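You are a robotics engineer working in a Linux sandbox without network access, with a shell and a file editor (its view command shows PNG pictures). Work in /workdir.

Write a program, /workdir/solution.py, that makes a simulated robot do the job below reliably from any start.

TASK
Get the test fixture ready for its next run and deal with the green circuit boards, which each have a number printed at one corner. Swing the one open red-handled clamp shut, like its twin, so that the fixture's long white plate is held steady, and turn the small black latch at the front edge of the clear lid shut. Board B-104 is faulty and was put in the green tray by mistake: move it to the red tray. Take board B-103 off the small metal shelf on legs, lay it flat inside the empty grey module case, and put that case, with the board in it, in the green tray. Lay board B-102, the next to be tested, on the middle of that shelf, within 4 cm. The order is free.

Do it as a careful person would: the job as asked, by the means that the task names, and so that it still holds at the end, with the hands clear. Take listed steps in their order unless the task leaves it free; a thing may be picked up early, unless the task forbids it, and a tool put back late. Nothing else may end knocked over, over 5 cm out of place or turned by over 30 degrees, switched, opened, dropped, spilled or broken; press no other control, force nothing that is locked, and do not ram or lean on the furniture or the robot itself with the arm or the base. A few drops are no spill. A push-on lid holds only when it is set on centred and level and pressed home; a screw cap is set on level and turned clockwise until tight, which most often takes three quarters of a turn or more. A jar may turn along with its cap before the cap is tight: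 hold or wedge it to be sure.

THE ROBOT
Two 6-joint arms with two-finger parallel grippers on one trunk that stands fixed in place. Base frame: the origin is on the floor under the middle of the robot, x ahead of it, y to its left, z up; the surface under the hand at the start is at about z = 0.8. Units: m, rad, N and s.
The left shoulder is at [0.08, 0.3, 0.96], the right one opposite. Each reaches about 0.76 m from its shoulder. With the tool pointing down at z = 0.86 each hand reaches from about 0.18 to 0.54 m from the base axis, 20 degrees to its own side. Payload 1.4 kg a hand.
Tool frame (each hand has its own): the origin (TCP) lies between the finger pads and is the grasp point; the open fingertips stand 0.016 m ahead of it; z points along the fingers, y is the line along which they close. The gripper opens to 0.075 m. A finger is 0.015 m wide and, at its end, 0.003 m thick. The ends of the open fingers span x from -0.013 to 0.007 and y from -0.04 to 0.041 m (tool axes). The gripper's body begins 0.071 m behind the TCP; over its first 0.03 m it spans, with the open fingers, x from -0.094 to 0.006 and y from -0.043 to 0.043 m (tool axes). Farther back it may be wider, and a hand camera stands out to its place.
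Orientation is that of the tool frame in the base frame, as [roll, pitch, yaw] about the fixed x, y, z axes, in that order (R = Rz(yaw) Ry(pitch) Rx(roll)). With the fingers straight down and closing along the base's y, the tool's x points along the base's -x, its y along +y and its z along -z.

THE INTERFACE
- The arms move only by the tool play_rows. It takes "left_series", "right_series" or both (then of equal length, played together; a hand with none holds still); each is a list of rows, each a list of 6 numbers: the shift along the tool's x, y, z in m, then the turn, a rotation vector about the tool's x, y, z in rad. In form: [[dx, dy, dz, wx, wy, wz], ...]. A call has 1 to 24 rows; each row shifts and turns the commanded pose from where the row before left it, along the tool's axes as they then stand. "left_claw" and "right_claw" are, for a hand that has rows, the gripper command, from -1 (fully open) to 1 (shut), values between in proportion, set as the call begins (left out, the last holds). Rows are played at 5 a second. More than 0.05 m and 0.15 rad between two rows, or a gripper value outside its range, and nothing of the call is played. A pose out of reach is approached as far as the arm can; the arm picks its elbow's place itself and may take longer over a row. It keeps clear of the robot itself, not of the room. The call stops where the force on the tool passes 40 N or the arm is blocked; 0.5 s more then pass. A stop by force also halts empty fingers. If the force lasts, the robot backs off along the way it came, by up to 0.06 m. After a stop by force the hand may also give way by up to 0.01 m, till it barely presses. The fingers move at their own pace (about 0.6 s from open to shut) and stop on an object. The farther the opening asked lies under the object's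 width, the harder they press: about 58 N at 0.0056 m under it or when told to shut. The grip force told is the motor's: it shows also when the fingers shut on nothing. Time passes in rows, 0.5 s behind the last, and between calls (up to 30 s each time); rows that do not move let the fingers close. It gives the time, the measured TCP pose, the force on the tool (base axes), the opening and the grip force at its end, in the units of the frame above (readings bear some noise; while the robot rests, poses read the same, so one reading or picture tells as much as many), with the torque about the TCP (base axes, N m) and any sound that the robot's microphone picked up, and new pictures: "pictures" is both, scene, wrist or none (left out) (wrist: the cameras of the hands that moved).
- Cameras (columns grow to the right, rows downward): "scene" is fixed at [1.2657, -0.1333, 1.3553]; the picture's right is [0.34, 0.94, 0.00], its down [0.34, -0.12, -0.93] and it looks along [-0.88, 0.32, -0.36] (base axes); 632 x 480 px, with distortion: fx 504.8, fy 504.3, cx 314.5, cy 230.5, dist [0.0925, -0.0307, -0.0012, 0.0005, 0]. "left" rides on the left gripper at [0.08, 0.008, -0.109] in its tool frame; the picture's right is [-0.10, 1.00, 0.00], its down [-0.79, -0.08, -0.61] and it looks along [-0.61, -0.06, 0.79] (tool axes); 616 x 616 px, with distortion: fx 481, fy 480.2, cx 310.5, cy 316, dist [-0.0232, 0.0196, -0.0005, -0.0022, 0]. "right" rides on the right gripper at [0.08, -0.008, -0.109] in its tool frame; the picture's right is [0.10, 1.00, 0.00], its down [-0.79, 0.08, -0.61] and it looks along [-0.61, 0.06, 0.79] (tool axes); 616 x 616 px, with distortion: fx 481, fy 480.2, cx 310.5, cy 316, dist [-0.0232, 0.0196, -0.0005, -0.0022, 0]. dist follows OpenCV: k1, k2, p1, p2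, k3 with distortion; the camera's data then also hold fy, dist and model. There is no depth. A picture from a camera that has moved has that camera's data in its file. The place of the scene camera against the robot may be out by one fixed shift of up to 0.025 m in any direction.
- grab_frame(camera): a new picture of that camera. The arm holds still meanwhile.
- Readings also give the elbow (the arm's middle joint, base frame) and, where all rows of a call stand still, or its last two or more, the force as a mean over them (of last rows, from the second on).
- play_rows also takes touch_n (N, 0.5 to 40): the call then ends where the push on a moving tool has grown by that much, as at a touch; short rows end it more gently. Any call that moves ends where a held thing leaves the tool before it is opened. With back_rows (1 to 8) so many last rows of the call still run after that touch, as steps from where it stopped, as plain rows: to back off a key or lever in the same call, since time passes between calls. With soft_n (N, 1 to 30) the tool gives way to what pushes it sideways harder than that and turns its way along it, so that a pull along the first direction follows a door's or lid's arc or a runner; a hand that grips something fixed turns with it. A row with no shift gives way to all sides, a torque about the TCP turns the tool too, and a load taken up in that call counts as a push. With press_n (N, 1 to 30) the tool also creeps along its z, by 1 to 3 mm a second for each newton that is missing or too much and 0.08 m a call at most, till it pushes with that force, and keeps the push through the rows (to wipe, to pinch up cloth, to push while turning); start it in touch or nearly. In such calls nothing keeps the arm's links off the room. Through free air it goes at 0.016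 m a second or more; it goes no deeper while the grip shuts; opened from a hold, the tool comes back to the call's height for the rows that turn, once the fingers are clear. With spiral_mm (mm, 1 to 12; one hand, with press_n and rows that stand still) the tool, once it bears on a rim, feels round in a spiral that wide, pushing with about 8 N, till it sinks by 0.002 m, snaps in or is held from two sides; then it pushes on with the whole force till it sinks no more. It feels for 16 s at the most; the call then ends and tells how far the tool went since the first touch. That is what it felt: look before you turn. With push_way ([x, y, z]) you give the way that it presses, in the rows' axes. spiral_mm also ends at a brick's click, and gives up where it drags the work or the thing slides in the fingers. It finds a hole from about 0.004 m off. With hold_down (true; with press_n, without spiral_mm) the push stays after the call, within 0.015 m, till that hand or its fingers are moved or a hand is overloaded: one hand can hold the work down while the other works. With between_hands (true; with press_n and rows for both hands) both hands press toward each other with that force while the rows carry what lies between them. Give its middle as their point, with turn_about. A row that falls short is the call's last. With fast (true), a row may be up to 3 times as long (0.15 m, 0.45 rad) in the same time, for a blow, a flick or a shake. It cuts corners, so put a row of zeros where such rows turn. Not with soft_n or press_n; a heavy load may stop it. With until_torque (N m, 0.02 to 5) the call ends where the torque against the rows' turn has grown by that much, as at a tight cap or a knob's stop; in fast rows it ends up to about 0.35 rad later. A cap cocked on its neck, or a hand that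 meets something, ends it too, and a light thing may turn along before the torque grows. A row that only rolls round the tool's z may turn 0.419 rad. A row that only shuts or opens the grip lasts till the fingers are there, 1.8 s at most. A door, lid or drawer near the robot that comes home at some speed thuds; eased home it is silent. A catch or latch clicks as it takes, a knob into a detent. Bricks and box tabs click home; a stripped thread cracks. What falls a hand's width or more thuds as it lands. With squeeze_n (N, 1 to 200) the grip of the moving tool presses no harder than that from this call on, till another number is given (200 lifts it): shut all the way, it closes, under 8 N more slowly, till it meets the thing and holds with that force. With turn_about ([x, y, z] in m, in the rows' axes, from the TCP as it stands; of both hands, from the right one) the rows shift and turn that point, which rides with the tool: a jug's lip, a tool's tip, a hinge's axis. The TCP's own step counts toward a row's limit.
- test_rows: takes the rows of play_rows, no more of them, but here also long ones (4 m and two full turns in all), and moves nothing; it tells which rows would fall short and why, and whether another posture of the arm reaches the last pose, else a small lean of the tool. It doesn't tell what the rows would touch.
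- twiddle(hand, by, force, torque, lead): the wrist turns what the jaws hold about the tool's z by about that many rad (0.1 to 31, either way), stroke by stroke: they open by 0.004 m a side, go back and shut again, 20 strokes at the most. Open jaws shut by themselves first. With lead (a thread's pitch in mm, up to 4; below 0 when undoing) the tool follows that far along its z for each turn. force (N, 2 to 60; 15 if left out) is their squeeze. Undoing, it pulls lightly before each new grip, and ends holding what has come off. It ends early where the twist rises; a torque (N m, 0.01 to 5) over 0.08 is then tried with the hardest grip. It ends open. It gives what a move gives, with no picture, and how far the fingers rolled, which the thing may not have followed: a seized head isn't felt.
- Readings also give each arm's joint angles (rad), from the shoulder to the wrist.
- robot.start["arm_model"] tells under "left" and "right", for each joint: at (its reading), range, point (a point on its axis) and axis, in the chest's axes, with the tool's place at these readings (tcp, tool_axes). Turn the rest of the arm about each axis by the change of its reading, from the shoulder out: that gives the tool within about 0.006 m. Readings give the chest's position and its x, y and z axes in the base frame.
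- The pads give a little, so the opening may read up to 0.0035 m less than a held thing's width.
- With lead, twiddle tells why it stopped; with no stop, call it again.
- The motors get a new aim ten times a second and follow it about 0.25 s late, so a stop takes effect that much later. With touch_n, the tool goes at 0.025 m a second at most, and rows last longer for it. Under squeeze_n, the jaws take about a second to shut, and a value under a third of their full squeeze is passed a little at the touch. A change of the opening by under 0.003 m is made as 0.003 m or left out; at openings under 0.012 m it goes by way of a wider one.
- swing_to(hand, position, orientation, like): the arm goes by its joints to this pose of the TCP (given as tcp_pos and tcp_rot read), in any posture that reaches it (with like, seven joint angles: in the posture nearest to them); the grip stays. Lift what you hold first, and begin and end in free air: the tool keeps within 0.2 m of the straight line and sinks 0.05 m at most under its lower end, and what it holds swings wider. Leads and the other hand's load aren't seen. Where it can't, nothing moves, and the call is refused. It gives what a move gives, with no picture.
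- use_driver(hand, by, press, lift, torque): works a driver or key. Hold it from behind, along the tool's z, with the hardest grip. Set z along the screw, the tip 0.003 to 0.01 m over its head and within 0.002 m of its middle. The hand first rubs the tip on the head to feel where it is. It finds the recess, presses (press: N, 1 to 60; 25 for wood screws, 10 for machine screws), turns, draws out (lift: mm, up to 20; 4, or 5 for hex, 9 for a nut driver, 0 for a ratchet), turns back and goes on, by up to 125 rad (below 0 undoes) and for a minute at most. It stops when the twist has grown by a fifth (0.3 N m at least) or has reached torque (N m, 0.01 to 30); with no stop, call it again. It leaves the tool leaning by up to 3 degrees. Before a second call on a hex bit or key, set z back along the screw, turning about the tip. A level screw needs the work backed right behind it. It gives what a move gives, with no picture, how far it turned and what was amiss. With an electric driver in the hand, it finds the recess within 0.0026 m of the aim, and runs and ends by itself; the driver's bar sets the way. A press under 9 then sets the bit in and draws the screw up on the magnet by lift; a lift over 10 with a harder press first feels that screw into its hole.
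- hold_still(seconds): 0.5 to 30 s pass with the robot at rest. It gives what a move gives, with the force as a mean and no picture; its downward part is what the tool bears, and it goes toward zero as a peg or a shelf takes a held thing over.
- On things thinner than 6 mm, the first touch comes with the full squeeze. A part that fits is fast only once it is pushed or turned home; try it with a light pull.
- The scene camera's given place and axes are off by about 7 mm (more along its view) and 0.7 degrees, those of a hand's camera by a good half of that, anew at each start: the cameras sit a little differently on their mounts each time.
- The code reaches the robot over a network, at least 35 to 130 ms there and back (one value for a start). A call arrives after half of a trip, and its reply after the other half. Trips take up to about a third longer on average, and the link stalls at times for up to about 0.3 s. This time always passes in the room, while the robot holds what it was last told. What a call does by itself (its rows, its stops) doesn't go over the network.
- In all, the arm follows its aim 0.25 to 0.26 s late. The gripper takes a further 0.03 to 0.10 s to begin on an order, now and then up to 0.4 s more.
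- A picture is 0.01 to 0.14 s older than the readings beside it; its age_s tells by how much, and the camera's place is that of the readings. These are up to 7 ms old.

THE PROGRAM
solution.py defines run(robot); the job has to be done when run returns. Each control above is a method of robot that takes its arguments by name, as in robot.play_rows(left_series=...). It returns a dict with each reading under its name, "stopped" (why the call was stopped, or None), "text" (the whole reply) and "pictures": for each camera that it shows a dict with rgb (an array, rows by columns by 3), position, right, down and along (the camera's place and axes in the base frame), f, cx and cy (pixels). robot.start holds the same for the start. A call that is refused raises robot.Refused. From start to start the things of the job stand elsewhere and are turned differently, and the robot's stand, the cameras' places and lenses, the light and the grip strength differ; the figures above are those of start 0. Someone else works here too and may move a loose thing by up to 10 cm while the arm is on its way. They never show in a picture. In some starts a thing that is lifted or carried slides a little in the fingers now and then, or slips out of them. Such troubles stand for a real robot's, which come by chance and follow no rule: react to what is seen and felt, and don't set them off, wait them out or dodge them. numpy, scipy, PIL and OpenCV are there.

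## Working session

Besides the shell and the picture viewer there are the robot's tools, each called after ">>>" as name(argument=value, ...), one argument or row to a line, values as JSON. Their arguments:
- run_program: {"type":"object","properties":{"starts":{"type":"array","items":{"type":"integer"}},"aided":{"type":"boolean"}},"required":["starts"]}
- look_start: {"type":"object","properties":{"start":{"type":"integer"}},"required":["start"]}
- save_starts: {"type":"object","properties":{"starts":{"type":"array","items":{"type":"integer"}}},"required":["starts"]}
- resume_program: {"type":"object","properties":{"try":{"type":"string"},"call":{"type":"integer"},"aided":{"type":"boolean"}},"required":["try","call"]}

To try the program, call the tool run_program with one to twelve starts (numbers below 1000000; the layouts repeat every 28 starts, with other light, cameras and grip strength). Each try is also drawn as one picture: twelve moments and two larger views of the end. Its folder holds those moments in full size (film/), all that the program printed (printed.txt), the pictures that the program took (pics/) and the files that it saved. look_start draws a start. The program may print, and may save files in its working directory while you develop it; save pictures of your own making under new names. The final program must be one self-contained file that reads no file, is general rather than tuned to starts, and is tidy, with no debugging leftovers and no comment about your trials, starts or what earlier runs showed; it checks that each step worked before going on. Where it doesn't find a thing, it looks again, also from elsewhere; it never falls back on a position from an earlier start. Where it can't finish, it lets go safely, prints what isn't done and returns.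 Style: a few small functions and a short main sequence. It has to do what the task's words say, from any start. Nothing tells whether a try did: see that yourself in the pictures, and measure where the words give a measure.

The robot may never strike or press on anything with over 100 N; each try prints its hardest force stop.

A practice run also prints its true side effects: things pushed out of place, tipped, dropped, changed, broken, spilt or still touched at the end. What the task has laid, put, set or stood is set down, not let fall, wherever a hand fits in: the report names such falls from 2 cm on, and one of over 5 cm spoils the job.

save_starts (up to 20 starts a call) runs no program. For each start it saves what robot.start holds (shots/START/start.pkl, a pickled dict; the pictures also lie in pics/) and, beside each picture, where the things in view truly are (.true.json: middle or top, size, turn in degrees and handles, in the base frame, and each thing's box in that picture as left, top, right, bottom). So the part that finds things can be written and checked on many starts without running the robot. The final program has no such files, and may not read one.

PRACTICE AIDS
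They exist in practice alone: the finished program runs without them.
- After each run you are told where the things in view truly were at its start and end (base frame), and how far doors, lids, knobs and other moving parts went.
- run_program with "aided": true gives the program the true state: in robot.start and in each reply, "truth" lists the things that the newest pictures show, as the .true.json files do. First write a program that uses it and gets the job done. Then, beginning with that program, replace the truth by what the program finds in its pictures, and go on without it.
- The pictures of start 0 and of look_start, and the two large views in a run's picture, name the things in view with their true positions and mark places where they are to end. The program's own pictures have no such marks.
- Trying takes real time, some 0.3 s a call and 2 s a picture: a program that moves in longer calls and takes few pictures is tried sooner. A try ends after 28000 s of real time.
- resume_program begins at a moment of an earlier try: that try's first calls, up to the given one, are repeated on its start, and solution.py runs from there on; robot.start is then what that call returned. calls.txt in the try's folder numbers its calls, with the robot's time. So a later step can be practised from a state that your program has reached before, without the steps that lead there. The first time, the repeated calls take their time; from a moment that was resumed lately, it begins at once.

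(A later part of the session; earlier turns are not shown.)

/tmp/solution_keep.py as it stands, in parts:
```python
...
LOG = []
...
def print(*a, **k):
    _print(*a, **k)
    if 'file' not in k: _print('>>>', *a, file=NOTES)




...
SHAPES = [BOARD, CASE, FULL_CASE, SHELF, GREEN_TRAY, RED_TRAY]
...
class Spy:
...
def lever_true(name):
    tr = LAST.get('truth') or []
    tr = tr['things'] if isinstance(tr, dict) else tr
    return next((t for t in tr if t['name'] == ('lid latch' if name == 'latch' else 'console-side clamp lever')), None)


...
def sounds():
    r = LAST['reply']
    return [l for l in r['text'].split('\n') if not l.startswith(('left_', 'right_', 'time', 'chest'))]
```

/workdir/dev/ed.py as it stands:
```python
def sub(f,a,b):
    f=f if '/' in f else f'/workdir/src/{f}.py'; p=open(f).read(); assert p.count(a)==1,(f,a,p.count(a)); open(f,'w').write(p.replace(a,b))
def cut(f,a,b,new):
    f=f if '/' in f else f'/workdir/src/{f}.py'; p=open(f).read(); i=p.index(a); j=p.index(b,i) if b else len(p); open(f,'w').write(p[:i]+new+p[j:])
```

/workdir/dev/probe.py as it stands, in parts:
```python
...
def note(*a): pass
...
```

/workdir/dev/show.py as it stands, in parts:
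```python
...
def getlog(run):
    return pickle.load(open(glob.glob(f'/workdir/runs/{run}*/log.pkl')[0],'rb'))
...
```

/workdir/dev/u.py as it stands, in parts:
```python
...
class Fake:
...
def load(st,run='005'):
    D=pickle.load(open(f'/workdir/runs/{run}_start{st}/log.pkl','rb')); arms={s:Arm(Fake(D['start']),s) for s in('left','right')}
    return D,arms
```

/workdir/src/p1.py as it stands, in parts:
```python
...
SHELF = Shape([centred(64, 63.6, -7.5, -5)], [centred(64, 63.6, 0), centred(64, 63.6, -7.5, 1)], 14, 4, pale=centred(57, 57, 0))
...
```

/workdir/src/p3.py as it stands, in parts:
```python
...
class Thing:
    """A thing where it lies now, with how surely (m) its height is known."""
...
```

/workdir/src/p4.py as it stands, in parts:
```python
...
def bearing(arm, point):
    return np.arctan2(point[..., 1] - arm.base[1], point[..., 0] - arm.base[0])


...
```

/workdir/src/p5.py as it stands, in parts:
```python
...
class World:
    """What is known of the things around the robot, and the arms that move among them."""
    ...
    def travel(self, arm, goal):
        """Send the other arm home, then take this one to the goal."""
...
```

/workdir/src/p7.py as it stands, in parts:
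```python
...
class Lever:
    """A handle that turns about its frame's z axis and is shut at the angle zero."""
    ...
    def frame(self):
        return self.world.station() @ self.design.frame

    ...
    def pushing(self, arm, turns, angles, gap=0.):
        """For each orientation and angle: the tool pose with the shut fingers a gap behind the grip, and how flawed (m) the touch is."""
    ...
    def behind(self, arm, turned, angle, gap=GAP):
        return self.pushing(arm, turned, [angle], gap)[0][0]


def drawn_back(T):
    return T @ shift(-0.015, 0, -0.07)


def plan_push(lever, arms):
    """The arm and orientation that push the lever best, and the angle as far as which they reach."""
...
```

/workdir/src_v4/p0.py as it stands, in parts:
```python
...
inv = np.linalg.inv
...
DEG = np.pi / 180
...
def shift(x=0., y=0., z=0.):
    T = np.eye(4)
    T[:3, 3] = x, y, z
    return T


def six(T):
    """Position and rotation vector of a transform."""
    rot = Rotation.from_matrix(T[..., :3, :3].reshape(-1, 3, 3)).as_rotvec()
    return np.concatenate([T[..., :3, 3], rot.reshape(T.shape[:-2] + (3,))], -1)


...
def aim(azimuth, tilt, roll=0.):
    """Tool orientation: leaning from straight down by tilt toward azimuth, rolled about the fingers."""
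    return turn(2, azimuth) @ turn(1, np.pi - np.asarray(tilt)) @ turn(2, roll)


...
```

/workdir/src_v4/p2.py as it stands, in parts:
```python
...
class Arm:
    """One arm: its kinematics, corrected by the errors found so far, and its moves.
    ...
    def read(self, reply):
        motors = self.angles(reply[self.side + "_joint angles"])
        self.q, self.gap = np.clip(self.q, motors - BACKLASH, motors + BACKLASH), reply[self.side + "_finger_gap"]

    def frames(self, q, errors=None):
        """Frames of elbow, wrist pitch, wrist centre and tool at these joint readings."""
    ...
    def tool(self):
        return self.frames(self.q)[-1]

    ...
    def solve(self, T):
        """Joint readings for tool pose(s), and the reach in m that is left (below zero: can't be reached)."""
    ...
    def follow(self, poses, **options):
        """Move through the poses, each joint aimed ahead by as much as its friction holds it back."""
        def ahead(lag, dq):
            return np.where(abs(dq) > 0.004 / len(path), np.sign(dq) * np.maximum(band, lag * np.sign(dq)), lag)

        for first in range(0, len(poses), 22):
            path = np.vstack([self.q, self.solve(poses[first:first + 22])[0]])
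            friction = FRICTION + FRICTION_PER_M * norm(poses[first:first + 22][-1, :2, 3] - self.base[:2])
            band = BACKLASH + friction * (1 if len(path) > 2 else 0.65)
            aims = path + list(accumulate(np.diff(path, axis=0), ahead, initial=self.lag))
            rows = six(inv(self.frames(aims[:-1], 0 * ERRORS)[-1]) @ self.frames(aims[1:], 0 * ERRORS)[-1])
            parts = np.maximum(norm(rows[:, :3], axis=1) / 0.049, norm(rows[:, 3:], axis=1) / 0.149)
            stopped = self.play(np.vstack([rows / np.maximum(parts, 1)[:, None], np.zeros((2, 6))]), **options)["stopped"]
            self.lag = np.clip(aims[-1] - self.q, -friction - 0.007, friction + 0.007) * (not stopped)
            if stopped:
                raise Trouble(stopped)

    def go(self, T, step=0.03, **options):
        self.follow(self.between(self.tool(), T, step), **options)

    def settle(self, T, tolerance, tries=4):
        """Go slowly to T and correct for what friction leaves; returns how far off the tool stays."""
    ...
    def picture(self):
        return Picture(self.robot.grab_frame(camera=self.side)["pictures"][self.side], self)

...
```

```bash
cd /workdir; ls runs/022_start132; sed -n 156,182p runs/022_start132/calls.txt | cut -c1-420; cat dev/log.py | head -80
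```

```text
calls.txt
film
film.png
log.pkl
notes.txt
pics
printed.txt
solution.py
156 273.9 s play_rows
157 275.2 s play_rows
158 276.6 s play_rows
159 278.5 s play_rows
160 280.1 s play_rows
161 282.2 s play_rows
162 284.6 s play_rows
163 286.4 s play_rows
164 287.9 s play_rows
165 289.6 s play_rows
166 291.0 s play_rows
167 292.2 s play_rows
168 293.9 s play_rows
169 297.5 s play_rows
170 299.1 s play_rows
171 302.0 s play_rows
172 304.2 s play_rows
173 307.1 s play_rows
174 308.5 s play_rows
175 311.4 s play_rows
176 313.2 s play_rows
177 314.9 s play_rows
178 316.9 s play_rows
179 319.2 s play_rows
180 319.3 s grab_frame
181 326.0 s play_rows
182 326.2 s grab_frame
import pickle, time
LOG = []
np.set_printoptions(precision=1, suppress=True, linewidth=200)
LAST = {}
NOTES = open('notes.txt', 'w')
_print = print


def print(*a, **k):
    _print(*a, **k)
    if 'file' not in k: _print('>>>', *a, file=NOTES)




def note(*a):
    a = [f"{x.score:.2f}/{x.share:.2f}" if isinstance(x, Fit) else f"{x:.3g}" if isinstance(x, float) else x for x in a]
    print(f"[{LAST.get('n', 0)}]", *a, file=NOTES, flush=True)


def true_poses():
    tr = LAST.get('truth') or []
    tr = tr['things'] if isinstance(tr, dict) else tr
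    out = []
    for t in tr:
        n = t['name']
        if n == 'circuit board' and 'yaw' in t: out.append((BOARD, pose(t['centre'][:2] + [t['centre'][2] - .009], [0, 0, t['yaw'] * DEG]), t['tilt']))
        if n == 'grey module case' and 'yaw' in t: out.append((CASE, pose(t['centre'][:2] + [t['centre'][2] - .0073], [0, 0, (t['yaw'] + 90) * DEG]) @ shift(-.0085), t['tilt']))
        if n in ('pass tray', 'reject tray'): out.append((GREEN_TRAY if n[0] == 'p' else RED_TRAY, pose(t['centre'][:2] + [.8], [0, 0, (t['yaw'] + 90) * DEG]), 0))
        if n == 'pick-off shelf': out.append((SHELF, shift(*t['top']) @ shift(y=-.011), 0))
    return out


def versus(shape, T):
    c = [(norm(P[:3, 3] - T[:3, 3]), shape.nearest_twin(P, T), tilt) for s, P, tilt in true_poses() if s is shape or (s is CASE and shape is FULL_CASE)]
    if not c: return ''
    d, P, tilt = min(c, key=lambda c: c[0])
    return f"{(T - P)[:3, 3] * 1000}{six(inv(P) @ levelled(T))[5] / DEG:.1f}" + (f" tilt{tilt}" if tilt else '')


def report(world, pic, fits, wanted):
    arm = pic.arm
    line = [f"{n} {f.score:.2f}/{f.share:.2f}{versus(world.things[n].shape, world.seen[n])}" for n, f in fits.items()]
    if arm.held:
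        T = arm.tool() @ arm.held.pose
        if 'case' in world.things and norm((T - world.things['case'].pose)[:3, 3]) < .1: line.append(f"fused {versus(CASE, world.things['case'].pose)}")
        line.append(f"HELD tilt {np.arccos(min(T[2, 2], 1)) / DEG:.1f} {versus(arm.held.shape, T)}")
    note(f"look#{len(LOG) - 1}", arm.side[0], wanted, '|', ' | '.join(line))
    LOG[-1].update(wanted=wanted, errors=arm.errors, mount=arm.mount, q=arm.q, gap=arm.gap, held=arm.held and (SHAPES.index(arm.held.shape), arm.held.pose),
                   things={n: (SHAPES.index(t.shape), t.pose) for n, t in world.things.items()}, fits={n: tuple(f) for n, f in fits.items()})


SHAPES = [BOARD, CASE, FULL_CASE, SHELF, GREEN_TRAY, RED_TRAY]
_picture = Arm.picture


def picture(self):
    pic = _picture(self)
    LOG[-1].update(errors=self.errors, mount=self.mount, q=self.q, gap=self.gap)
    return pic


Arm.picture = picture


class Spy:
    def __init__(s, robot): s.robot, s.start, s.Refused = robot, robot.start, robot.Refused

    def __getattr__(s, name):
        def call(**k):
            r = getattr(s.robot, name)(**k); LAST['n'] = LAST.get('n', 0) + 1
            if name == 'grab_frame':
                LAST['truth'] = r.get('truth'); d = dict(r['pictures'][k['camera']]); d['rgb'] = cv2.imencode('.png', d['rgb'])[1]
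                LOG.append(dict(side=k['camera'], data=d, truth=r.get('truth'), call=LAST['n']))
            else: LAST['reply'] = r
            if r.get('stopped'): note('STOPPED', r['text'][:400])
            return r
        return call
```

```bash
cd /workdir; cat dev/mock.py; sed -n 80,140p dev/log.py; cat build.py
```

```text
"""mock.py seed0 troubles layouts... : runs solution.py (log build not needed) on a kinematic stand-in with truth-based 'vision'"""
import sys,json,pickle,time,io,traceback,subprocess,re,glob,numpy as np
from multiprocessing import Pool
np.set_printoptions(precision=1,suppress=True,linewidth=200)
SRC='\n'.join(l for f in sorted(glob.glob('/workdir/src/p?.py')) for l in open(f).read().split('\n') if not re.match(r'from p\d import',l))
START=pickle.load(open('/workdir/runs/005_start4/log.pkl','rb'))['start']
def job(a):
    st,seed,rate=a; G={}; out=[]; notes=[]; rng=np.random.default_rng(seed*100+st)
    exec(compile(SRC,'all','exec'),G); globals().update({k:v for k,v in G.items() if not k.startswith('__')}); cv2.setNumThreads(1)
    G.update(note=lambda *a:notes.append(a),report=lambda *a:0,lever_truth=lambda *a:'',print=lambda *a:out.append(' '.join(map(str,a))),LAST={'reply':{'left_wrist_force':np.zeros(3),'right_wrist_force':np.zeros(3)}})
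    P={}
    for c in('scene','left','right'):
        for t in json.load(open(f'/workdir/shots/{st}/pics/000_{c}.true.json'))['things']:
            n=t['name']
            if n=='grey module case': P['case']=pose(t['centre'][:2]+[.8],[0,0,(t['yaw']+90)*DEG])@shift(-.0085)
            if n in('pass tray','reject tray'): P['green tray' if n[0]=='p' else 'red tray']=pose(t['centre'][:2]+[.8],[0,0,(t['yaw']+90)*DEG])
            if n=='pick-off shelf': P['shelf']=shift(*t['top'])@shift(y=-.011)
            if n=='circuit board' and (t['foot_top_z'][0]>.9 or t['centre'][0]<.5): z=t['foot_top_z'][0]; P['B-103' if z>.9 else 'B-104' if z>.802 else 'B-102']=pose(t['centre'][:2]+[z],[0,0,t['yaw']*DEG])
    g=P.setdefault('green tray',pose((.4,-.03,.8),(0,0,np.pi))); P.setdefault('B-104',pose((*g[:2,3],.8034),(0,0,np.pi/2))); P.setdefault('shelf',shift(g[0,3]+.19,g[1,3]+.245,.961)); P.setdefault('B-103',P['shelf']@pose((.02,0,0),(0,0,st))); P.setdefault('red tray',pose((g[0,3]-.065,g[1,3]+.435,.8),(0,0,st)))
    if len(P)<7: return st,'missing '+str(set(P))
    S={'case':CASE,'green tray':GREEN_TRAY,'red tray':RED_TRAY,'shelf':SHELF,'B-102':BOARD,'B-103':BOARD,'B-104':BOARD}; ang={n:d.open for n,d in LEVERS.items()}
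    def move(n,T):
        D=T@inv(P[n])
        for m in [m for m in P if m!=n and n not in('B-102','B-103','B-104','shelf') and S[m] in(BOARD,CASE) and norm(P[m][:3,3]-P[n][:3,3])<(.012 if n=='case' else .04)]: P[m]=D@P[m]
        P[n]=T
    def drop(n):
        T=P[n]; z=max([.8]+[z for m,z,r in(('shelf',.961,.06),('red tray',.8034,.05),('green tray',.8034,.05),('case',P['case'][2,3]+.0018,.004)) if m!=n and norm((P[m]-T)[:2,3])<r and T[2,3]>z-.01])
        if T[2,3]-z>.004: out.append(f'(fall {n} {T[2,3]-z:.3f})')
        move(n,levelled(T,z))
    class R:
        start=START; Refused=KeyError; calls=0; held={}; events=0
        def __init__(s): s.a={k:Arm(s,k) for k in('left','right')}; s.cmd={k:a.tool() for k,a in s.a.items()}; s.gap={k:.075 for k in s.a}; s.m={k:a.q for k,a in s.a.items()}
        def play_rows(s,touch_n=None,**k):
            side='left' if 'left_series' in k else 'right'; a=s.a[side]; s.calls+=1; stopped=None; text=''; rows=np.array(k[side+'_series'])
            assert len(rows)<=24 and norm(rows[:,:3],axis=1).max()<=.05 and norm(rows[:,3:],axis=1).max()<=.15
            if side+'_claw' in k:
                gap=(1-k[side+'_claw'])*.0375
                if gap>0 and side in s.held: drop(s.held.pop(side)[0])
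                for n in P if gap==0 else ():
                    for gr in grips(S[n]) if S[n] in(BOARD,CASE) else ():
                        if alike(P[n]@gr.pose,a.tool(),.006,.08): gap=gr.width-.001; s.held[side]=(n,inv(a.tool())@P[n])
                s.gap[side]=gap
            for r in rows:
                s.cmd[side]=s.cmd[side]@pose(r[:3],r[3:]); q=a.solve(s.cmd[side])[0]; b=BACKLASH+FRICTION+FRICTION_PER_M*norm(s.cmd[side][:2,3]-a.base[:2])
                s.m[side]=np.clip(s.m[side],q-b+BACKLASH,q+b-BACKLASH); a.q=np.clip(a.q,s.m[side]-BACKLASH,s.m[side]+BACKLASH)
                if side in s.held:
                    n,H=s.held[side]; move(n,a.tool()@H)
                    if rng.random()<rate*.004 and s.events<3: s.events+=1; out.append(f'(slip {n})'); s.held.pop(side); drop(n); s.gap[side]=0; stopped='left the tool'; s.cmd[side]=a.tool(); break
            for n,d in LEVERS.items():
                x,y,z=apply(inv(P['shelf']@d.frame)@a.tool(),(0,0,.016))
                if s.gap[side]==0 and abs(z)<.02 and .01<np.hypot(x,y)<.1 and x>-.02 and ang[n]>0:
                    ang[n]=np.clip(np.arctan2(y-.005,x),0,ang[n]); text='click' if ang[n]==0 else ''
            if rng.random()<rate*.012 and s.events<3:
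                n=rng.choice([n for n in P if n!='shelf' and n not in[h[0] for h in s.held.values()] and P[n][2,3]<.801 and norm((P[n]-a.tool())[:3,3])>.05]); T=shift(*rng.uniform(-.07,.07,2),0)@P[n]@turn(2,rng.normal(0,.2))
                ob=Obstacles([(P[m],np.c_[S[m].boxes.min((0,2)),S[m].boxes.max((0,2))]) for m in P if norm((P[m]-P[n])[:3,3])>.04]+[(P['shelf'],np.divide(STATION,1000))])
                if ob.distance(apply(T,S[n].ends[:,0])).min()>.01 and T[0,3]>.22: move(n,T); s.events+=1; out.append(f'(moved {n})')
            q=s.m[side]*a.sign+a.zero; return {side+'_joint angles':np.insert(q,2,0),side+'_finger_gap':s.gap[side],'stopped':stopped,'text':text}
        def grab_frame(s,camera): s.calls+=1; return {'pictures':{camera:dict(START['pictures'][camera],rgb=np.full((616,616,3),128,np.uint8))}}
    r=R(); init=Picture.__init__
    def pinit(s,d,arm): init(s,d,arm); a=r.a[arm.side]; s.true={n:inv(a.camera(a.q))@T for n,T in P.items()}
    def fit(pic,shape,guess,spread,others=(),colours=True):
        for n,T in pic.true.items():
            T=shape.nearest_twin(T,guess)
            if (S[n] is shape or S[n] is CASE and shape is FULL_CASE) and alike(T,guess,.012,.12):
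                sh=edges_in_view(pic,shape,T,list(others)+[(S[m],U) for m,U in pic.true.items() if m!=n and not(n=='case' and m=='B-103')]).mean()
                if sh>shape.least and T[2,3]<(.45 if shape is BOARD else .7) and rng.random()>.03*rate: return Fit(.7,T@pose(rng.normal(0,.0002,3)),np.diag([1e7]*3+[1e4]*3),sh)
        return NO_FIT
    def match(s,pic,slack): return .6,ang[s.name],(pic.true['shelf']@s.design.frame-inv(pic.camera())@s.frame)[:3,3]
    cob=G['calibrate_on_boards']
    def cob2(pics): s=cob(pics); out.append('L%dR%d'%(sum(x.arm.side=='left' for x in s),sum(x.arm.side=='right' for x in s))); return s
    G['calibrate_on_boards']=cob2
    Picture.__init__=pinit; Lever.match=match; Arm.find_fingertips=lambda *a:0
    G.update(fit_edges=fit,outline_places=lambda pic,shape,z:[pic.camera()@T for n,T in pic.true.items() if (S[n] is shape or S[n] is CASE and shape is FULL_CASE) and abs((pic.camera()@T)[2,3]-z)<.02 and 0<T[2,3]<.6])
    t0=time.time()
    try: run(r)
    except Exception: out.append(''.join(traceback.format_exc().split('\n')[-5:])+' @ '+SRC.split('\n')[[f for f in traceback.extract_tb(sys.exc_info()[2]) if f.filename=='all'][-1].lineno-1])
    ok=[norm((P[a]-P[b])[:3,3])<d for a,b,d in(('B-104','red tray',.04),('B-103','case',.004),('case','green tray',.035),('B-102','shelf',.03))]+[v==0 for v in ang.values()]
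    plans=' '.join(f"{n[1][-3:]}:{n[2][0]}{n[3]*1000:.0f}/{n[4]:.0f}{'R' if n[5] else ''}" for n in notes if n[0]=='PLAN')
    plans+=' sv%d'%sum(n[0]=='shelf view' and len(n)>1 for n in notes)
    plans+=' ease %.1f'%next((n[1] for n in notes if n[0]=='case ease'),0)
    return st,('OK' if all(ok) else f'FAIL {np.int8(ok)}'),r.calls,f'{time.time()-t0:.0f}s',plans,'|'.join(dict.fromkeys(out))[:400]
if __name__=='__main__':
    L=[int(x) for x in sys.argv[3:]] or range(28)
    for res in Pool(2,maxtasksperchild=1).imap(job,[(st,int(sys.argv[1]),float(sys.argv[2])) for st in L]): print(*res,flush=True)

_run = run


def run(robot):
    t0 = time.time()
    try: _run(Spy(robot))
    finally:
        note('real', time.time() - t0, 'sim', LAST.get('reply', {}).get('time'))
        pickle.dump(dict(log=LOG, start=dict(robot.start)), open('log.pkl', 'wb'))


def lever_true(name):
    tr = LAST.get('truth') or []
    tr = tr['things'] if isinstance(tr, dict) else tr
    return next((t for t in tr if t['name'] == ('lid latch' if name == 'latch' else 'console-side clamp lever')), None)


def lever_truth(lever, pic, angle, offset):
    t = lever_true(lever.name); F = pose(pic.camera()[:3, :3] @ offset) @ lever.frame
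    LOG[-1].update(lever=(lever.name, F, angle, lever.frame))
    return f"#{len(LOG) - 1} " + ('' if t is None else f"TRUE {t['now']} err {(F[:3, 3] - t['pivot'] - (0, 0, .049 * (lever.name == 'latch'))) * 1000}")


def sounds():
    r = LAST['reply']
    return [l for l in r['text'].split('\n') if not l.startswith(('left_', 'right_', 'time', 'chest'))]
"""build.py [dev files...]: joins src/p*.py into solution.py; with dev files, keeps #DEV lines and appends them."""
import sys,glob,re
dev=sys.argv[1:]; out=[]
for f in sorted(glob.glob('/workdir/src/p?.py'))+[f'/workdir/dev/{d}.py' for d in dev]:
    L=[l for l in open(f).read().split('\n') if not re.match(r'from (p\d|u) import \*',l) and (dev or not l.rstrip().endswith('#DEV'))]
    out.append('\n'.join(L).strip('\n'))
open('/workdir/solution.py','w').write('\n\n\n'.join(out)+'\n')
import py_compile; py_compile.compile('/workdir/solution.py',doraise=True); print(sum(o.count('\n')+3 for o in out),'lines')
```

```bash
cd /workdir; cat dev/show.py | head -40; cat > dev/t60.py <<'E'
from show import *
from p7 import *
import json
np.set_printoptions(precision=1,suppress=True,linewidth=200)
D=getlog('022_start132'); 
arms=[Arm(Fake(D['start']),s) for s in('left','right')]
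print(arms[0].hand[:3,3],arms[0].base,arms[1].base)
class W(World):
    def __init__(s,arms,things): s.arms,s.things,s.drift=arms,things,np.zeros(3)
swing, tilt, roll = (grid.ravel() * DEG for grid in np.meshgrid(np.arange(-42, 43, 6), np.arange(60, 115, 6), np.arange(-105, 106, 15)))
for dx,dy in((0,0),(0,-.1),(.05,-.15),(0,-.2),(0,-.3),(0,-.4),(.007,-.305)):
    w=W(arms,{'shelf':Thing(SHELF,shift(.59+dx,.215+dy,.961))}); lever=Lever(w,'clamp'); lever.design=lever.design._replace(surplus=0)
    for arm in arms:
        turns=aim(bearing(arm,lever.frame[:3,3])+swing,tilt,roll)
        P,fl=lever.pushing(arm,turns,np.array([1,.5,0,0]),np.array([0,0,0,-.012]))
        r=arm.solve(P)[1]; b=r.min(1).argmax()
        if r[b].min()>-.02: print(dx,dy,arm.side,np.array([swing,tilt,roll])[:,b]/DEG,r[b]*1000,fl[b]*1000)
E
./py dev/t60.py; for s in 132 135 118 121 127 128 133 134 136 139 115; do grep -h "push option" runs/02[12]_start$s/notes.txt | sed 's/  */ /g; s/\[ /[/g' | sed -n "3p" | cut -c1-150 | sed "s/^/$s $((s%28)) /"; done
```

```text
"""show.py run idx... : pictures of a run with the model drawn in"""
from u import *
from p5 import *
SHAPES=[BOARD,CASE,FULL_CASE,SHELF,GREEN_TRAY,RED_TRAY]
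def getlog(run):
    return pickle.load(open(glob.glob(f'/workdir/runs/{run}*/log.pkl')[0],'rb'))
def restore(D,i):
    l=D['log'][i]; a=Arm(Fake(D['start']),l['side']); a.errors,a.mount,a.q,a.gap=l['errors'],l['mount'],l['q'],l['gap']
    if l.get('held'): a.held=Thing(SHAPES[l['held'][0]],l['held'][1])
    d=dict(l['data']); d['rgb']=cv2.imdecode(d['rgb'],1)
    return Picture(d,a),{n:Thing(SHAPES[s],T) for n,(s,T) in l.get('things',{}).items()},l
def wire(im,pic,shape,T,col):
    if T[2,3]<.03: return
    for a,b in pic.project(apply(T,shape.ends.reshape(-1,3))).reshape(-1,2,2):
        if abs(a).max()<2000 and abs(b).max()<2000: cv2.line(im,tuple((a*16).astype(int)),tuple(((a+(b-a)*.4)*16).astype(int)),col,1,cv2.LINE_AA,4)
if __name__=='__main__':
    D=getlog(sys.argv[1]); ims=[]; raw='raw' in sys.argv; idx=[int(i) for i in sys.argv[2:] if i!='raw']
    for i in idx:
        pic,things,l=restore(D,i); im=pic.rgb[...,::-1].astype(np.uint8).copy()
        if not raw:
            for n,t in things.items(): wire(im,pic,t.shape,inv(pic.camera())@t.pose,(0,255,0) if n in l['fits'] else (0,128,255))
            if pic.arm.held: wire(im,pic,pic.arm.held.shape,inv(pic.arm.lens())@pic.arm.held.pose,(255,0,255))
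        ims.append(im[:440])
    mont(ims,min(3,len(ims)),labels=idx)
[ 0.  -0.   0.2] [0.1 0.3 1. ] [ 0.1 -0.3  1. ]
0 0 left [ 18.  90. -75.] [54.6 57.9 60.7 61.4] [ 9.9 10.9  9.2  9.2]
0 -0.1 left [-12.  90.  75.] [62.7 63.8 62.4 61.7] [6.9 6.2 5.7 5.7]
0.05 -0.15 left [-12.  90. 105.] [11.7 12.4  9.5  8.1] [3.5 4.8 4.9 4.9]
0 -0.2 left [-12.  96.  60.] [57.7 56.7 51.3 49. ] [5.3 3.  2.4 2.4]
0 -0.3 left [-12.  90. 105.] [22.7 22.7 22.7 22.4] [1.3 1.4 1.2 1.2]
0 -0.4 left [-12.  90. 105.] [ 10.8   3.4 -11.  -16.2] [0.6 0.4 0.  0. ]
0 -0.4 right [ 18.  90. -75.] [-1.5  5.8 17.3 21.1] [12.4 15.  13.9 13.9]
0.007 -0.305 left [-12.  90. 105.] [22.7 22.7 18.1 14.2] [1.2 1.4 1.2 1.2]
132 20 [143] push option left 0.507 [0. 78. -60.] [30.8 25.4 14.6] [4.6 28.7 20.3] [6.2 1.4 0. ]
135 23 [176] push option left 0.69 [12. 78. -105.] [14.6 13.8 10.4] [6.2 33.3 26.8] [5. 2. 0.]
118 6 [171] push option left 0.379 [0. 78. -105.] [30.2 29.3 27.6] [5.3 31.1 22.4] [5.4 2.5 0. ]
121 9 [173] push option left 0.301 [-6. 78. -105.] [25.6 24.6 22.8] [6. 32.4 23.7] [5.1 2.1 0. ]
127 15 [136] push option left 0.856 [-6. 78. -105.] [15.7 20.6 25.7] [3.8 26.3 24.3] [5.5 2.8 0.4]
128 16 [165] push option left 0.536 [-12. 78. -90.] [17.7 22.8 31.8] [7.1 21.9 8.5] [5.6 2.8 0. ]
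133 21 [165] push option left 0.641 [-6. 78. -105.] [24.1 29.1 27.9] [3.9 24.1 22.5] [5.5 2.8 0.4]
134 22 [187] push option left 0.525 [-12. 78. -90.] [19.8 24.8 33.6] [7.1 24.4 7. ] [5.5 2.7 0. ]
136 24 [202] push option left 0.385 [6. 72. -90.] [50.6 48.5 39.9] [12.3 26.6 13.2] [7.1 4.1 0. ]
139 27 [148] push option left 0.624 [-12. 78. -90.] [13.6 18.6 27.4] [7.1 24. 10.1] [5.6 2.8 0. ]
115 3 [196] push option left 5.08 [18. 78. -105.] [14.9 5.6 -3.7] [5.9 32.9 -99. ] [4.9 1.9 11. ]
```

```bash
cd /workdir; cat > dev/t61.py <<'E'
from show import *
np.set_printoptions(precision=3,suppress=True,linewidth=200)
for r in sorted(glob.glob('/workdir/runs/02[12]*')):
    D=getlog(r.split('/')[-1]); L=[l for l in D['log'] if 'lever' in l and l['lever'][0]=='clamp']
    l=L[min(1,len(L)-1)]; tr=l['truth']; tr=tr['things'] if isinstance(tr,dict) else tr
    t=next((t for t in tr if t['name']=='console-side clamp lever'),None)
    e=l['errors']
    print(r[-12:],l['side'][0],t and np.array(t['pivot']),'est',l['lever'][1][:3,3],'base',e[6:9],'q',e[1:4],'hand',e[12:15],'chest',D['start']['chest position'])
E
./py dev/t61.py; cat src/p3.py
```

```text
021_start118 l [0.78  0.246 0.9  ] est [0.782 0.241 0.9  ] base [0.001 0.003 0.002] q [ 0.004  0.006 -0.017] hand [ 0.002  0.    -0.003] chest [0.0, -0.0001, 0.96]
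021_start121 l [0.78  0.296 0.9  ] est [0.78 0.29 0.9 ] base [ 0.001 -0.001  0.001] q [ 0.018  0.004 -0.026] hand [ 0.001  0.    -0.004] chest [-0.0, 0.0, 0.96]
021_start127 l [0.78  0.346 0.9  ] est [0.788 0.34  0.899] base [-0.002  0.003  0.001] q [ 0.008 -0.006 -0.04 ] hand [ 0.001  0.    -0.003] chest [-0.0, 0.0001, 0.9599]
021_start128 l [0.78  0.346 0.9  ] est [0.775 0.34  0.902] base [0.002 0.002 0.002] q [0.01  0.004 0.021] hand [ 0.002 -0.001 -0.001] chest [0.0001, 0.0002, 0.9599]
021_start132 l [0.78  0.046 0.9  ] est [0.778 0.051 0.865] base [0. 0. 0.] q [0. 0. 0.] hand [0. 0. 0.] chest [0.0, -0.0002, 0.9599]
021_start133 l [0.78  0.346 0.9  ] est [0.785 0.336 0.899] base [0.002 0.002 0.002] q [ 0.01  -0.    -0.008] hand [ 0.001  0.    -0.002] chest [-0.0001, -0.0001, 0.9598]
022_start115 l [ 0.78  -0.054  0.9  ] est [ 0.769 -0.045  0.891] base [-0.     0.001 -0.001] q [ 0.019 -0.013  0.034] hand [-0.001  0.001 -0.006] chest [-0.0001, 0.0001, 0.9599]
022_start132 l [0.78  0.046 0.9  ] est [0.785 0.037 0.892] base [-0.016 -0.     0.001] q [ 0.024 -0.016 -0.08 ] hand [ 0.001  0.001 -0.004] chest [0.0, -0.0002, 0.9599]
022_start134 l [0.78  0.346 0.9  ] est [0.771 0.335 0.899] base [0.002 0.001 0.001] q [0.01  0.016 0.018] hand [ 0.001 -0.    -0.003] chest [0.0001, 0.0, 0.9599]
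022_start135 l [0.78  0.046 0.9  ] est [0.781 0.045 0.905] base [-0.006 -0.001  0.003] q [ 0.015 -0.007 -0.041] hand [ 0.002 -0.    -0.003] chest [-0.0, -0.0, 0.96]
022_start136 l [0.78  0.146 0.9  ] est [0.77  0.142 0.898] base [0.006 0.001 0.001] q [ 0.025 -0.009  0.07 ] hand [ 0.001  0.001 -0.002] chest [0.0001, -0.0001, 0.9599]
022_start139 l [0.78  0.346 0.9  ] est [0.764 0.347 0.895] base [-0.009  0.002  0.   ] q [0.019 0.001 0.016] hand [ 0.001  0.    -0.005] chest [-0.0001, -0.0001, 0.96]
from p2 import *

WIDE, NEAR = [.005, .005, .008, .04, .04, .04], [.004, .004, .002, .008, .008, .04]
Sighting = namedtuple("Sighting", "arm q thing pose whitening")


class Thing:
    """A thing where it lies now, with how surely (m) its height is known."""

    def __init__(self, shape, where, slack=0.0005):
        self.shape, self.pose, self.height, self.slack = shape, where, where[2, 3], slack


def levelled(T, z=None):
    return shift(*T[:2, 3], T[2, 3] if z is None else z) @ turn(2, np.arctan2(T[1, 0] - T[0, 1], T[0, 0] + T[1, 1]))


def sighting(pic, thing, fit):
    noise = inv(fit.information) + np.diag([0.0005 + 0.002 * fit.pose[2, 3]] * 3 + [0.004] * 3) ** 2 * (25 if thing.shape.rough else 1)
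    return Sighting(pic.arm, pic.q, thing, fit.pose, np.linalg.cholesky(inv(noise)).T)


def calibrate(sightings, doubts=(4, 3)):
    """Fit the arms' errors and the things' poses to all sightings; the odd ones out count for less."""
    n, arms, things = len(ERRORS), *(list(dict.fromkeys(getattr(s, key) for s in sightings)) for key in ("arm", "thing"))
    cuts = np.cumsum([0] + [n] * len(arms) + [6] * len(things))
    slot = {item: np.arange(a, b) for item, a, b in zip(arms + things, cuts, cuts[1:])}
    nudge = np.eye(n + 7)[:, 1:] * 1e-6
    nudged = pose(nudge[:, n:n + 3], nudge[:, n + 3:])
    for doubt in doubts if sightings else ():
        weights = np.concatenate([ERRORS ** -2] * len(arms) + [np.array([1, 1, t.slack, 10 * t.slack, 10 * t.slack, 10]) ** -2 for t in things])
        H = np.diag(weights)
        g = weights * np.concatenate([arm.errors for arm in arms] + [six(inv(levelled(t.pose, t.height)) @ t.pose) for t in things])
        for s in sightings:
            r = six(inv(s.arm.camera(s.q, s.arm.errors + nudge[:, :n]) @ s.pose) @ s.thing.pose @ nudged) @ s.whitening.T
            J, weight, index = (r[1:] - r[0]) / 1e-6, 1 / (1 + r[0] @ r[0] / doubt ** 2), np.r_[slot[s.arm], slot[s.thing]]
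            H[np.ix_(index, index)] += weight * J @ J.T
            g[index] += weight * J @ r[0]
        step = -np.linalg.solve(H, g)
        for arm in arms:
            arm.errors = arm.errors + step[slot[arm]]
        for thing in things:
            thing.pose = thing.pose @ pose(*step[slot[thing]].reshape(2, 3))


def blockers(pic, things, but=None):
    """What may hide an edge, in the camera's frame."""
    held = [(pic.arm.held.shape, inv(pic.arm.lens()) @ pic.arm.held.pose)] if pic.arm.held else []
    return held + [(thing.shape, inv(pic.camera()) @ thing.pose) for thing in things if thing is not but]


def fit_near(pic, thing, things):
    """The thing's fit where it is thought to be; a fit that strays from there counts as a miss."""
    guess = inv(pic.camera()) @ thing.pose
    if not 0.05 < guess[2, 3] < 0.62:
        return NO_FIT
    fit = fit_edges(pic, thing.shape, guess, NEAR, blockers(pic, things, thing), colours=False)
    return fit if fit.pose is None or alike(guess, fit.pose, 0.008 + 0.015 * guess[2, 3], 0.1) else fit._replace(score=0)


def fit_held(pic):
    """The held thing's fit; between the finger pads it can only slide and swivel, and mostly it stays put."""
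    def trust(fit):
        T = lens @ fit.pose
        slid, swivelled = norm(six(inv(held.pose) @ T).reshape(2, 3), axis=1)
        return fit.score - 50 * norm((held.pinched(T) - T)[:3, 3]) - 4 * slid - 0.8 * swivelled

    held, lens = pic.arm.held, pic.arm.lens()
    across = np.abs(held.pose[1, :3])
    spread = np.r_[0.004 - 0.0036 * across, 0.005 + 0.06 * across]
    slides = [(0, 0, 0, 0.3), (0, 0, 0, 1), *product((-0.005, 0.003), (0.003, 0.011), (-0.12, 0.12), [1]), (0, 0.006, 0, 1), (0, 0.013, 0, 1)]
    fits = [fit_edges(pic, held.shape, inv(lens) @ pose((x, 0, z), (0, swivel, 0)) @ held.pinched(held.pose), width * spread, colours=False)
            for x, z, swivel, width in slides]
    return max((fit for fit in fits if fit.score > 0.35), key=trust, default=NO_FIT)


def unclaimed(where, thing, things):
    """Whether no other thing of this one's kind is known to lie there."""
    return not any(alike(other.pose, where, 0.045, 4) for other in things if other.shape is thing.shape and other is not thing)


def fits_around(pic, thing, things):
    """Fits of the thing's shape within a hand's length of its last place, or fallen from there to the table."""
    found = []
    for z in (thing.height, TABLE) if thing.height > TABLE + 0.02 and thing.shape is not SHELF else (thing.height,):
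        for fit in search(pic, thing.shape, z, (NEAR, WIDE), blockers(pic, things, thing)):
            where = pic.camera() @ fit.pose
            if fit.share > 0.3 and norm((where - thing.pose)[:2, 3]) < 0.17 and -0.007 < where[2, 3] - z < 0.014 and unclaimed(where, thing, things):
                found.append(fit._replace(pose=thing.shape.nearest_twin(fit.pose, inv(pic.camera()) @ thing.pose)))
    return found


def best_fit(pic, thing, things):
    """The thing's fit where it was or, if one is clearly better, where it has been moved to."""
    def doubt(fit):
        return 0.1 * (not alike(pic.camera() @ fit.pose, thing.pose, 0.025, 0.3))

    def merit(fit):
        return fit.score * fit.share ** 0.3 - doubt(fit) - 12 * min(abs((pic.camera() @ fit.pose)[2, 3] - thing.height), 0.004)

    fits = [fit_near(pic, thing, things), *fits_around(pic, thing, things)]
    return max((fit for fit in fits if fit.score and fit.score - doubt(fit) > 0.33), key=merit, default=NO_FIT)


def locate(pics, shape, z, things=()):
    """Where the shape lies flat at height z: the places that the pictures vote for, the surest first."""
    votes = []
    for pic in (pic for pic in pics if pic.camera()[2, 3] > z + 0.1):
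        for fit in search(pic, shape, z, [NEAR], blockers(pic, things)):
            T = pic.camera() @ fit.pose
            if abs(T[2, 3] - z) < 0.012 and T[2, 2] > 0.997:
                votes.append(((fit.score - 0.3) * fit.share, pic, levelled(T, z)))

    def support(T):
        agree = [(vote, pic) for vote, pic, other in votes if alike(shape.nearest_twin(other, T), T, 0.025, 0.15)]
        return sum({pic: vote for vote, pic in sorted(agree, key=lambda a: a[0])}.values())

    places = []
    for vote, _, T in sorted(votes, key=lambda v: -support(v[2]) - v[0]):
        places += [] if any(alike(T, other, 0.05, 4) for other in places) else [T]
    locate.dbg = [support(T) for T in places]  #DEV
    return places


def calibrate_on_boards(pics):
    """A first calibration, from the boards that the pictures show at about the table's height."""
    boards, sightings = [], []
    for pic in pics:
        pic.boards = search(pic, BOARD, TABLE, [WIDE]) if pic.boards is None else pic.boards
        for fit in pic.boards:
            place = levelled(pic.camera() @ fit.pose, TABLE + 0.002)
            if fit.score > 0.55 and fit.share > 0.42:
                boards += [] if any(alike(b.pose, place, 0.07, 0.3) for b in boards) else [Thing(BOARD, place, 0.002)]
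                sightings.append(sighting(pic, min(boards, key=lambda b: norm(b.pose - place)), fit))
    calibrate(sightings, (100, 30, 10, 5, 3, 3))
    return sightings
```

```bash
cd /workdir; ls dev | tr '\n' ' '; grep -n "class Fake" -A6 dev/u.py; sed -n 150,156p runs/022_start132/calls.txt; grep -l "robot.start" dev/*.py
```

```text
R.pkl bench.py cal0.pkl cal11.pkl cal12.pkl cam.py dims.py e1.py e2.py e3.py e4.py e5.py e6.py e7.py ed.py kin0.py lev.py levers.pkl levers2.pkl log.py mock.py mont.py p0.py p1.py probe.py show.py sight.pkl sum.py t1.py t10.py t11.py t12.py t13.py t14.py t15.py t16.py t17.py t18.py t19.py t2.py t20.py t21.py t22.py t23.py t24.py t25.py t26.py t27.py t28.py t3.py t30.py t31.py t32.py t33.py t34.py t35.py t36.py t37.py t38.py t39.py t4.py t40.py t41.py t42.py t43.py t44.py t45.py t46.py t47.py t48.py t49.py t5.py t50.py t51.py t52.py t53.py t54.py t55.py t56.py t57.py t58.py t59.py t6.py t60.py t61.py t7.py t8.py t9.py u.py 28:class Fake:
29-    def __init__(s,start): s.start=start
30-def load(st,run='005'):
31-    D=pickle.load(open(f'/workdir/runs/{run}_start{st}/log.pkl','rb')); arms={s:Arm(Fake(D['start']),s) for s in('left','right')}
32-    return D,arms
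150 259.7 s grab_frame
151 262.2 s play_rows
152 266.7 s play_rows
153 268.4 s play_rows
154 268.5 s grab_frame
155 270.3 s play_rows
156 273.9 s play_rows
dev/e2.py
dev/e3.py
dev/kin0.py
dev/log.py
dev/probe.py
```

```bash
cd /workdir; cat dev/lev.py | head -30; cat > dev/res.py <<'E'
import pickle
RUN, IDX = '022_start132', 55
def restored(robot):
    D = pickle.load(open(f'/workdir/runs/{RUN}/log.pkl', 'rb')); L = D['log'][:IDX + 1]
    class F: start = D['start']
    world = World(F); spy = Spy(robot)
    for arm in world.arms:
        l = [k for k in L if k['side'] == arm.side and 'errors' in k][-1]
        arm.robot, arm.errors, arm.mount = spy, l['errors'], l['mount']
    world.things = {n: Thing(SHAPES[s], T) for n, (s, T) in [k for k in L if 'things' in k][-1]['things'].items()}
    r = spy.hold_still(seconds=0.5)
    for arm in world.arms: arm.read(r)
    world.busy = [a for a in world.arms if a.side == L[-1]['side']]
    return world, L[-1], spy
_play = Arm.play
def play(self, rows, **o):
    r = _play(self, rows, **o)
    if hasattr(self, 'aims'):
        with np.printoptions(precision=3):
            note('  aim', self.aims[-1], 'miss', (self.aims[-1] - self.q) * 1000, [t for t in sounds() if t.strip()][:3], r[self.side + '_tcp_pos'])
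    return r
Arm.play = play
def run(robot):
    world, l, spy = restored(robot); arm = world.busy[0]
    lever = Lever(world, 'clamp'); world.drift = (l['lever'][1] - lever.frame)[:3, 3]; lever.watcher = arm
    _, turned, end = plan_push(lever, [arm])
    world.travel(arm, drawn_back(lever.behind(arm, turned, lever.angle)))
    arm.settle(lever.behind(arm, turned, lever.angle), 0.002)
    for T in lever.pushing(arm, turned, np.linspace(lever.angle, end, 2 + int((lever.angle - end) / 0.15)))[0]:
        arm.go(T, 0.006)
        arm.picture()
        note("stroke", (T - arm.tool())[:3, 3] @ lever.frame[:3, :3] * 1000, (lever_true('clamp') or {}).get('now'))
    pickle.dump(dict(log=LOG), open('log.pkl', 'wb'))
E
PYTHONPATH=dev python3 - <<'E'
from ed import *
sub('p2',"            rows = six(inv(self.frames(aims[:-1]","            self.aims = aims  #DEV\n            rows = six(inv(self.frames(aims[:-1]")
E
python3 build.py log res
```

```text
"""lev.py run idx... : lever pictures with the fitted outline"""
from show import *
from p7 import *
ims=[];lab=[]
for a in sys.argv[1:]:
    if not a.isdigit(): D=getlog(a); continue
    pic,_,l=restore(D,int(a)); im=pic.rgb[...,::-1].astype(np.uint8).copy(); n,F,ang,F0=l['lever']
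    S=np.divide(LEVERS[n].spheres,1000); c=apply(inv(pic.camera())@F@turn(2,ang),S[:,:3]); rim=pic.project(c+CIRCLE[:,None]*S[:,3:])
    cv2.polylines(im,[cv2.convexHull(np.int32(16*rim.reshape(-1,2)))],True,(0,255,0),1,cv2.LINE_AA,4); ims.append(im[:330,100:520]); lab.append(a)
mont(ims,min(4,len(ims)),labels=lab)
1433 lines
```

>>> resume_program(
  try="022_start132",
  call=154,
  aided=true,
)

```text
start 132: the program crashed; ended at 274 s after 3 calls; force stops 1, the hardest at 42 N; side effects: none; picture: runs/023_start132/film.png
truly, at the start (base frame, m): console-side clamp lever middle [0.78, 0.091, 0.932], turned to 58.0 degrees (shut 0.0, open 58.0); lid latch middle [0.677, -0.366, 0.936], turned to 90.0 degrees (shut 0.0, open 90.0); circuit board middle [0.4, -0.33, 0.813], turned 90.0 degrees; circuit board middle [0.566, -0.064, 0.97], turned 128.0 degrees; grey module case middle [0.425, -0.153, 0.807], turned -62.0 degrees; green tray top [0.4, -0.33, 0.803], turned 90.0 degrees; circuit board middle [0.277, -0.139, 0.809], turned -101.0 degrees; pick-off shelf top [0.59, -0.074, 0.961], turned 90.0 degrees; pass tray middle [0.4, -0.33, 0.811], turned 90.0 degrees; emergency stop button middle [0.51, 0.335, 0.886], slid to 0.0 (shut 0.0, open 0.008); flash button middle [0.502, 0.248, 0.835], slid to -0.0 (shut 0.0, open 0.004); programming plug middle [0.5, 0.195, 0.847], turned 90.0 degrees; reset button middle [0.505, 0.425, 0.867], slid to -0.0 (shut 0.0, open 0.004); start button middle [0.505, 0.465, 0.867], slid to -0.0 (shut 0.0, open 0.004); reject tray middle [0.34, 0.106, 0.811], turned -112.0 degrees; module cover middle [0.32, 0.5, 0.818], turned 90.0 degrees
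truly, at the end (base frame, m): console-side clamp lever middle [0.78, 0.091, 0.932], turned to 58.0 degrees (shut 0.0, open 58.0); lid latch middle [0.677, -0.366, 0.936], turned to 90.0 degrees (shut 0.0, open 90.0); circuit board middle [0.335, 0.111, 0.813], turned 157.0 degrees; circuit board middle [0.396, -0.332, 0.815], turned 0.0 degrees; grey module case middle [0.403, -0.331, 0.811], turned -90.0 degrees; green tray top [0.4, -0.33, 0.803], turned 90.0 degrees; circuit board middle [0.277, -0.139, 0.809], turned -101.0 degrees; pick-off shelf top [0.59, -0.074, 0.961], turned 90.0 degrees; console-side clamp arm middle [0.78, 0.055, 0.953], turned to 88.0 degrees (shut 0.0, open 90.0); air regulator knob middle [0.84, 0.236, 0.928], turned to 225.0 degrees (shut 0.0, open 270.0); programming lead middle [0.622, 0.123, 0.813]; air valve lever middle [0.82, 0.284, 0.933], turned to 0.0 degrees (shut 0.0, open 90.0); module cover middle [0.57, 0.085, 0.818], turned 93.0 degrees; electronics module middle [0.562, 0.085, 0.81], turned 93.0 degrees; programming plug middle [0.5, 0.195, 0.847], turned 90.0 degrees; flash button middle [0.502, 0.248, 0.835], slid to -0.0 (shut 0.0, open 0.004)
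truly, parts that move: console-side clamp lever turns from 0 (shut) to 58 (open) degrees: 58 at the start, 58 to 58 on the way, 58 at the end; lid latch turns from 0 (shut) to 90 (open) degrees: 90 at the start, 90 to 90 on the way, 90 at the end; emergency stop button slides from 0 (shut) to 8 (open) mm: 0 at the start, 0 to 0 on the way, 0 at the end; flash button slides from 0 (shut) to 4 (open) mm: -0 at the start, -0 to -0 on the way, -0 at the end; reset button slides from 0 (shut) to 4 (open) mm: -0 at the start, -0 to -0 on the way, -0 at the end; start button slides from 0 (shut) to 4 (open) mm: -0 at the start, -0 to -0 on the way, -0 at the end; press ram slides from 0 (shut) to 60 (open) mm: -0 at the start, -0 to -0 on the way, -0 at the end; console-side clamp arm turns from 0 (shut) to 90 (open) degrees: 88 at the start, 88 to 88 on the way, 88 at the end
Traceback (most recent call last):
  File "solution.py", line 1426, in run
    arm.settle(lever.behind(arm, turned, lever.angle), 0.002)
    ~~~~~~~~~~^^^^^^^^^^^^^^^^^^^^^^^^^^^^^^^^^^^^^^^^^^^^^^^
  File "solution.py", line 414, in settle
    self.go(T, 0.006)
    ~~~~~~~^^^^^^^^^^
  File "solution.py", line 409, in go
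    self.follow(self.between(self.tool(), T, step), **options)
    ~~~~~~~~~~~^^^^^^^^^^^^^^^^^^^^^^^^^^^^^^^^^^^^^^^^^^^^^^^
  File "solution.py", line 406, in follow
    raise Trouble(stopped)
<run_path>.Trouble: stopped in row 11 (left hand): the force on the tool passed its limit at 42 N (the readings are from after the stop); the commanded pose is now the measured one
```

```bash
cd /workdir; cat runs/023_start132/notes.txt | sed 's/  */ /g; s/\[ /[/g' | cut -c1-330; cat runs/023_start132/calls.txt | tail -5
```

```text
[1] push option left 2.59 [18. 78. -105.] [13.4 6.9 2.4] [3.1 19.7 22.3] [5.6 3. 11.6]
[2] aim [-0.236 0.968 1.42 -0.533 -0.211 -1.876] miss [-1.535 -15.051 3.466 -5.864 -5.457 4.029] ["left joints allow a turn about the tool's z of: [3.84, -0.175]"] [0.7268, 0.1327, 0.906]
[3] STOPPED time: 274.3
left_tcp_pos: [0.774, 0.1195, 0.8895]
left_tcp_rot: [-1.925, -0.227, -1.526]
left_wrist_force: [4.0, -0.7, 0.3]
left_ft_torque: [0.06, 0.14, -0.11]
left_finger_gap: 0.0
left_gripper_force: 0.1
left_joint angles: [0.232, 1.208, 0.0, 0.977, -0.264, 1.754, 1.878]
left_elbow: [0.3199, 0.238, 1.0543]
right_tcp_pos: [0.2186, -0.4185, 1.0284]
right_tcp_rot: [-3.136, 0.302, 2.506]
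right_wrist_
[3] aim [-0.233 1.365 0.706 -0.189 -0.211 -1.866] miss [1.225 156.714 -270.8 75.15 -26.889 11.754] ["left joints allow a turn about the tool's z of: [3.142, -0.175]", 'stops so far: 1, the hardest at 42 N', 'stopped in row 11 (left hand): the force on the tool passed its limit at 42 N (the readings are from after the stop); the 
153 268.4 s play_rows
154 268.5 s grab_frame
155 269.7 s hold_still
156 271.6 s play_rows
157 274.3 s play_rows
```

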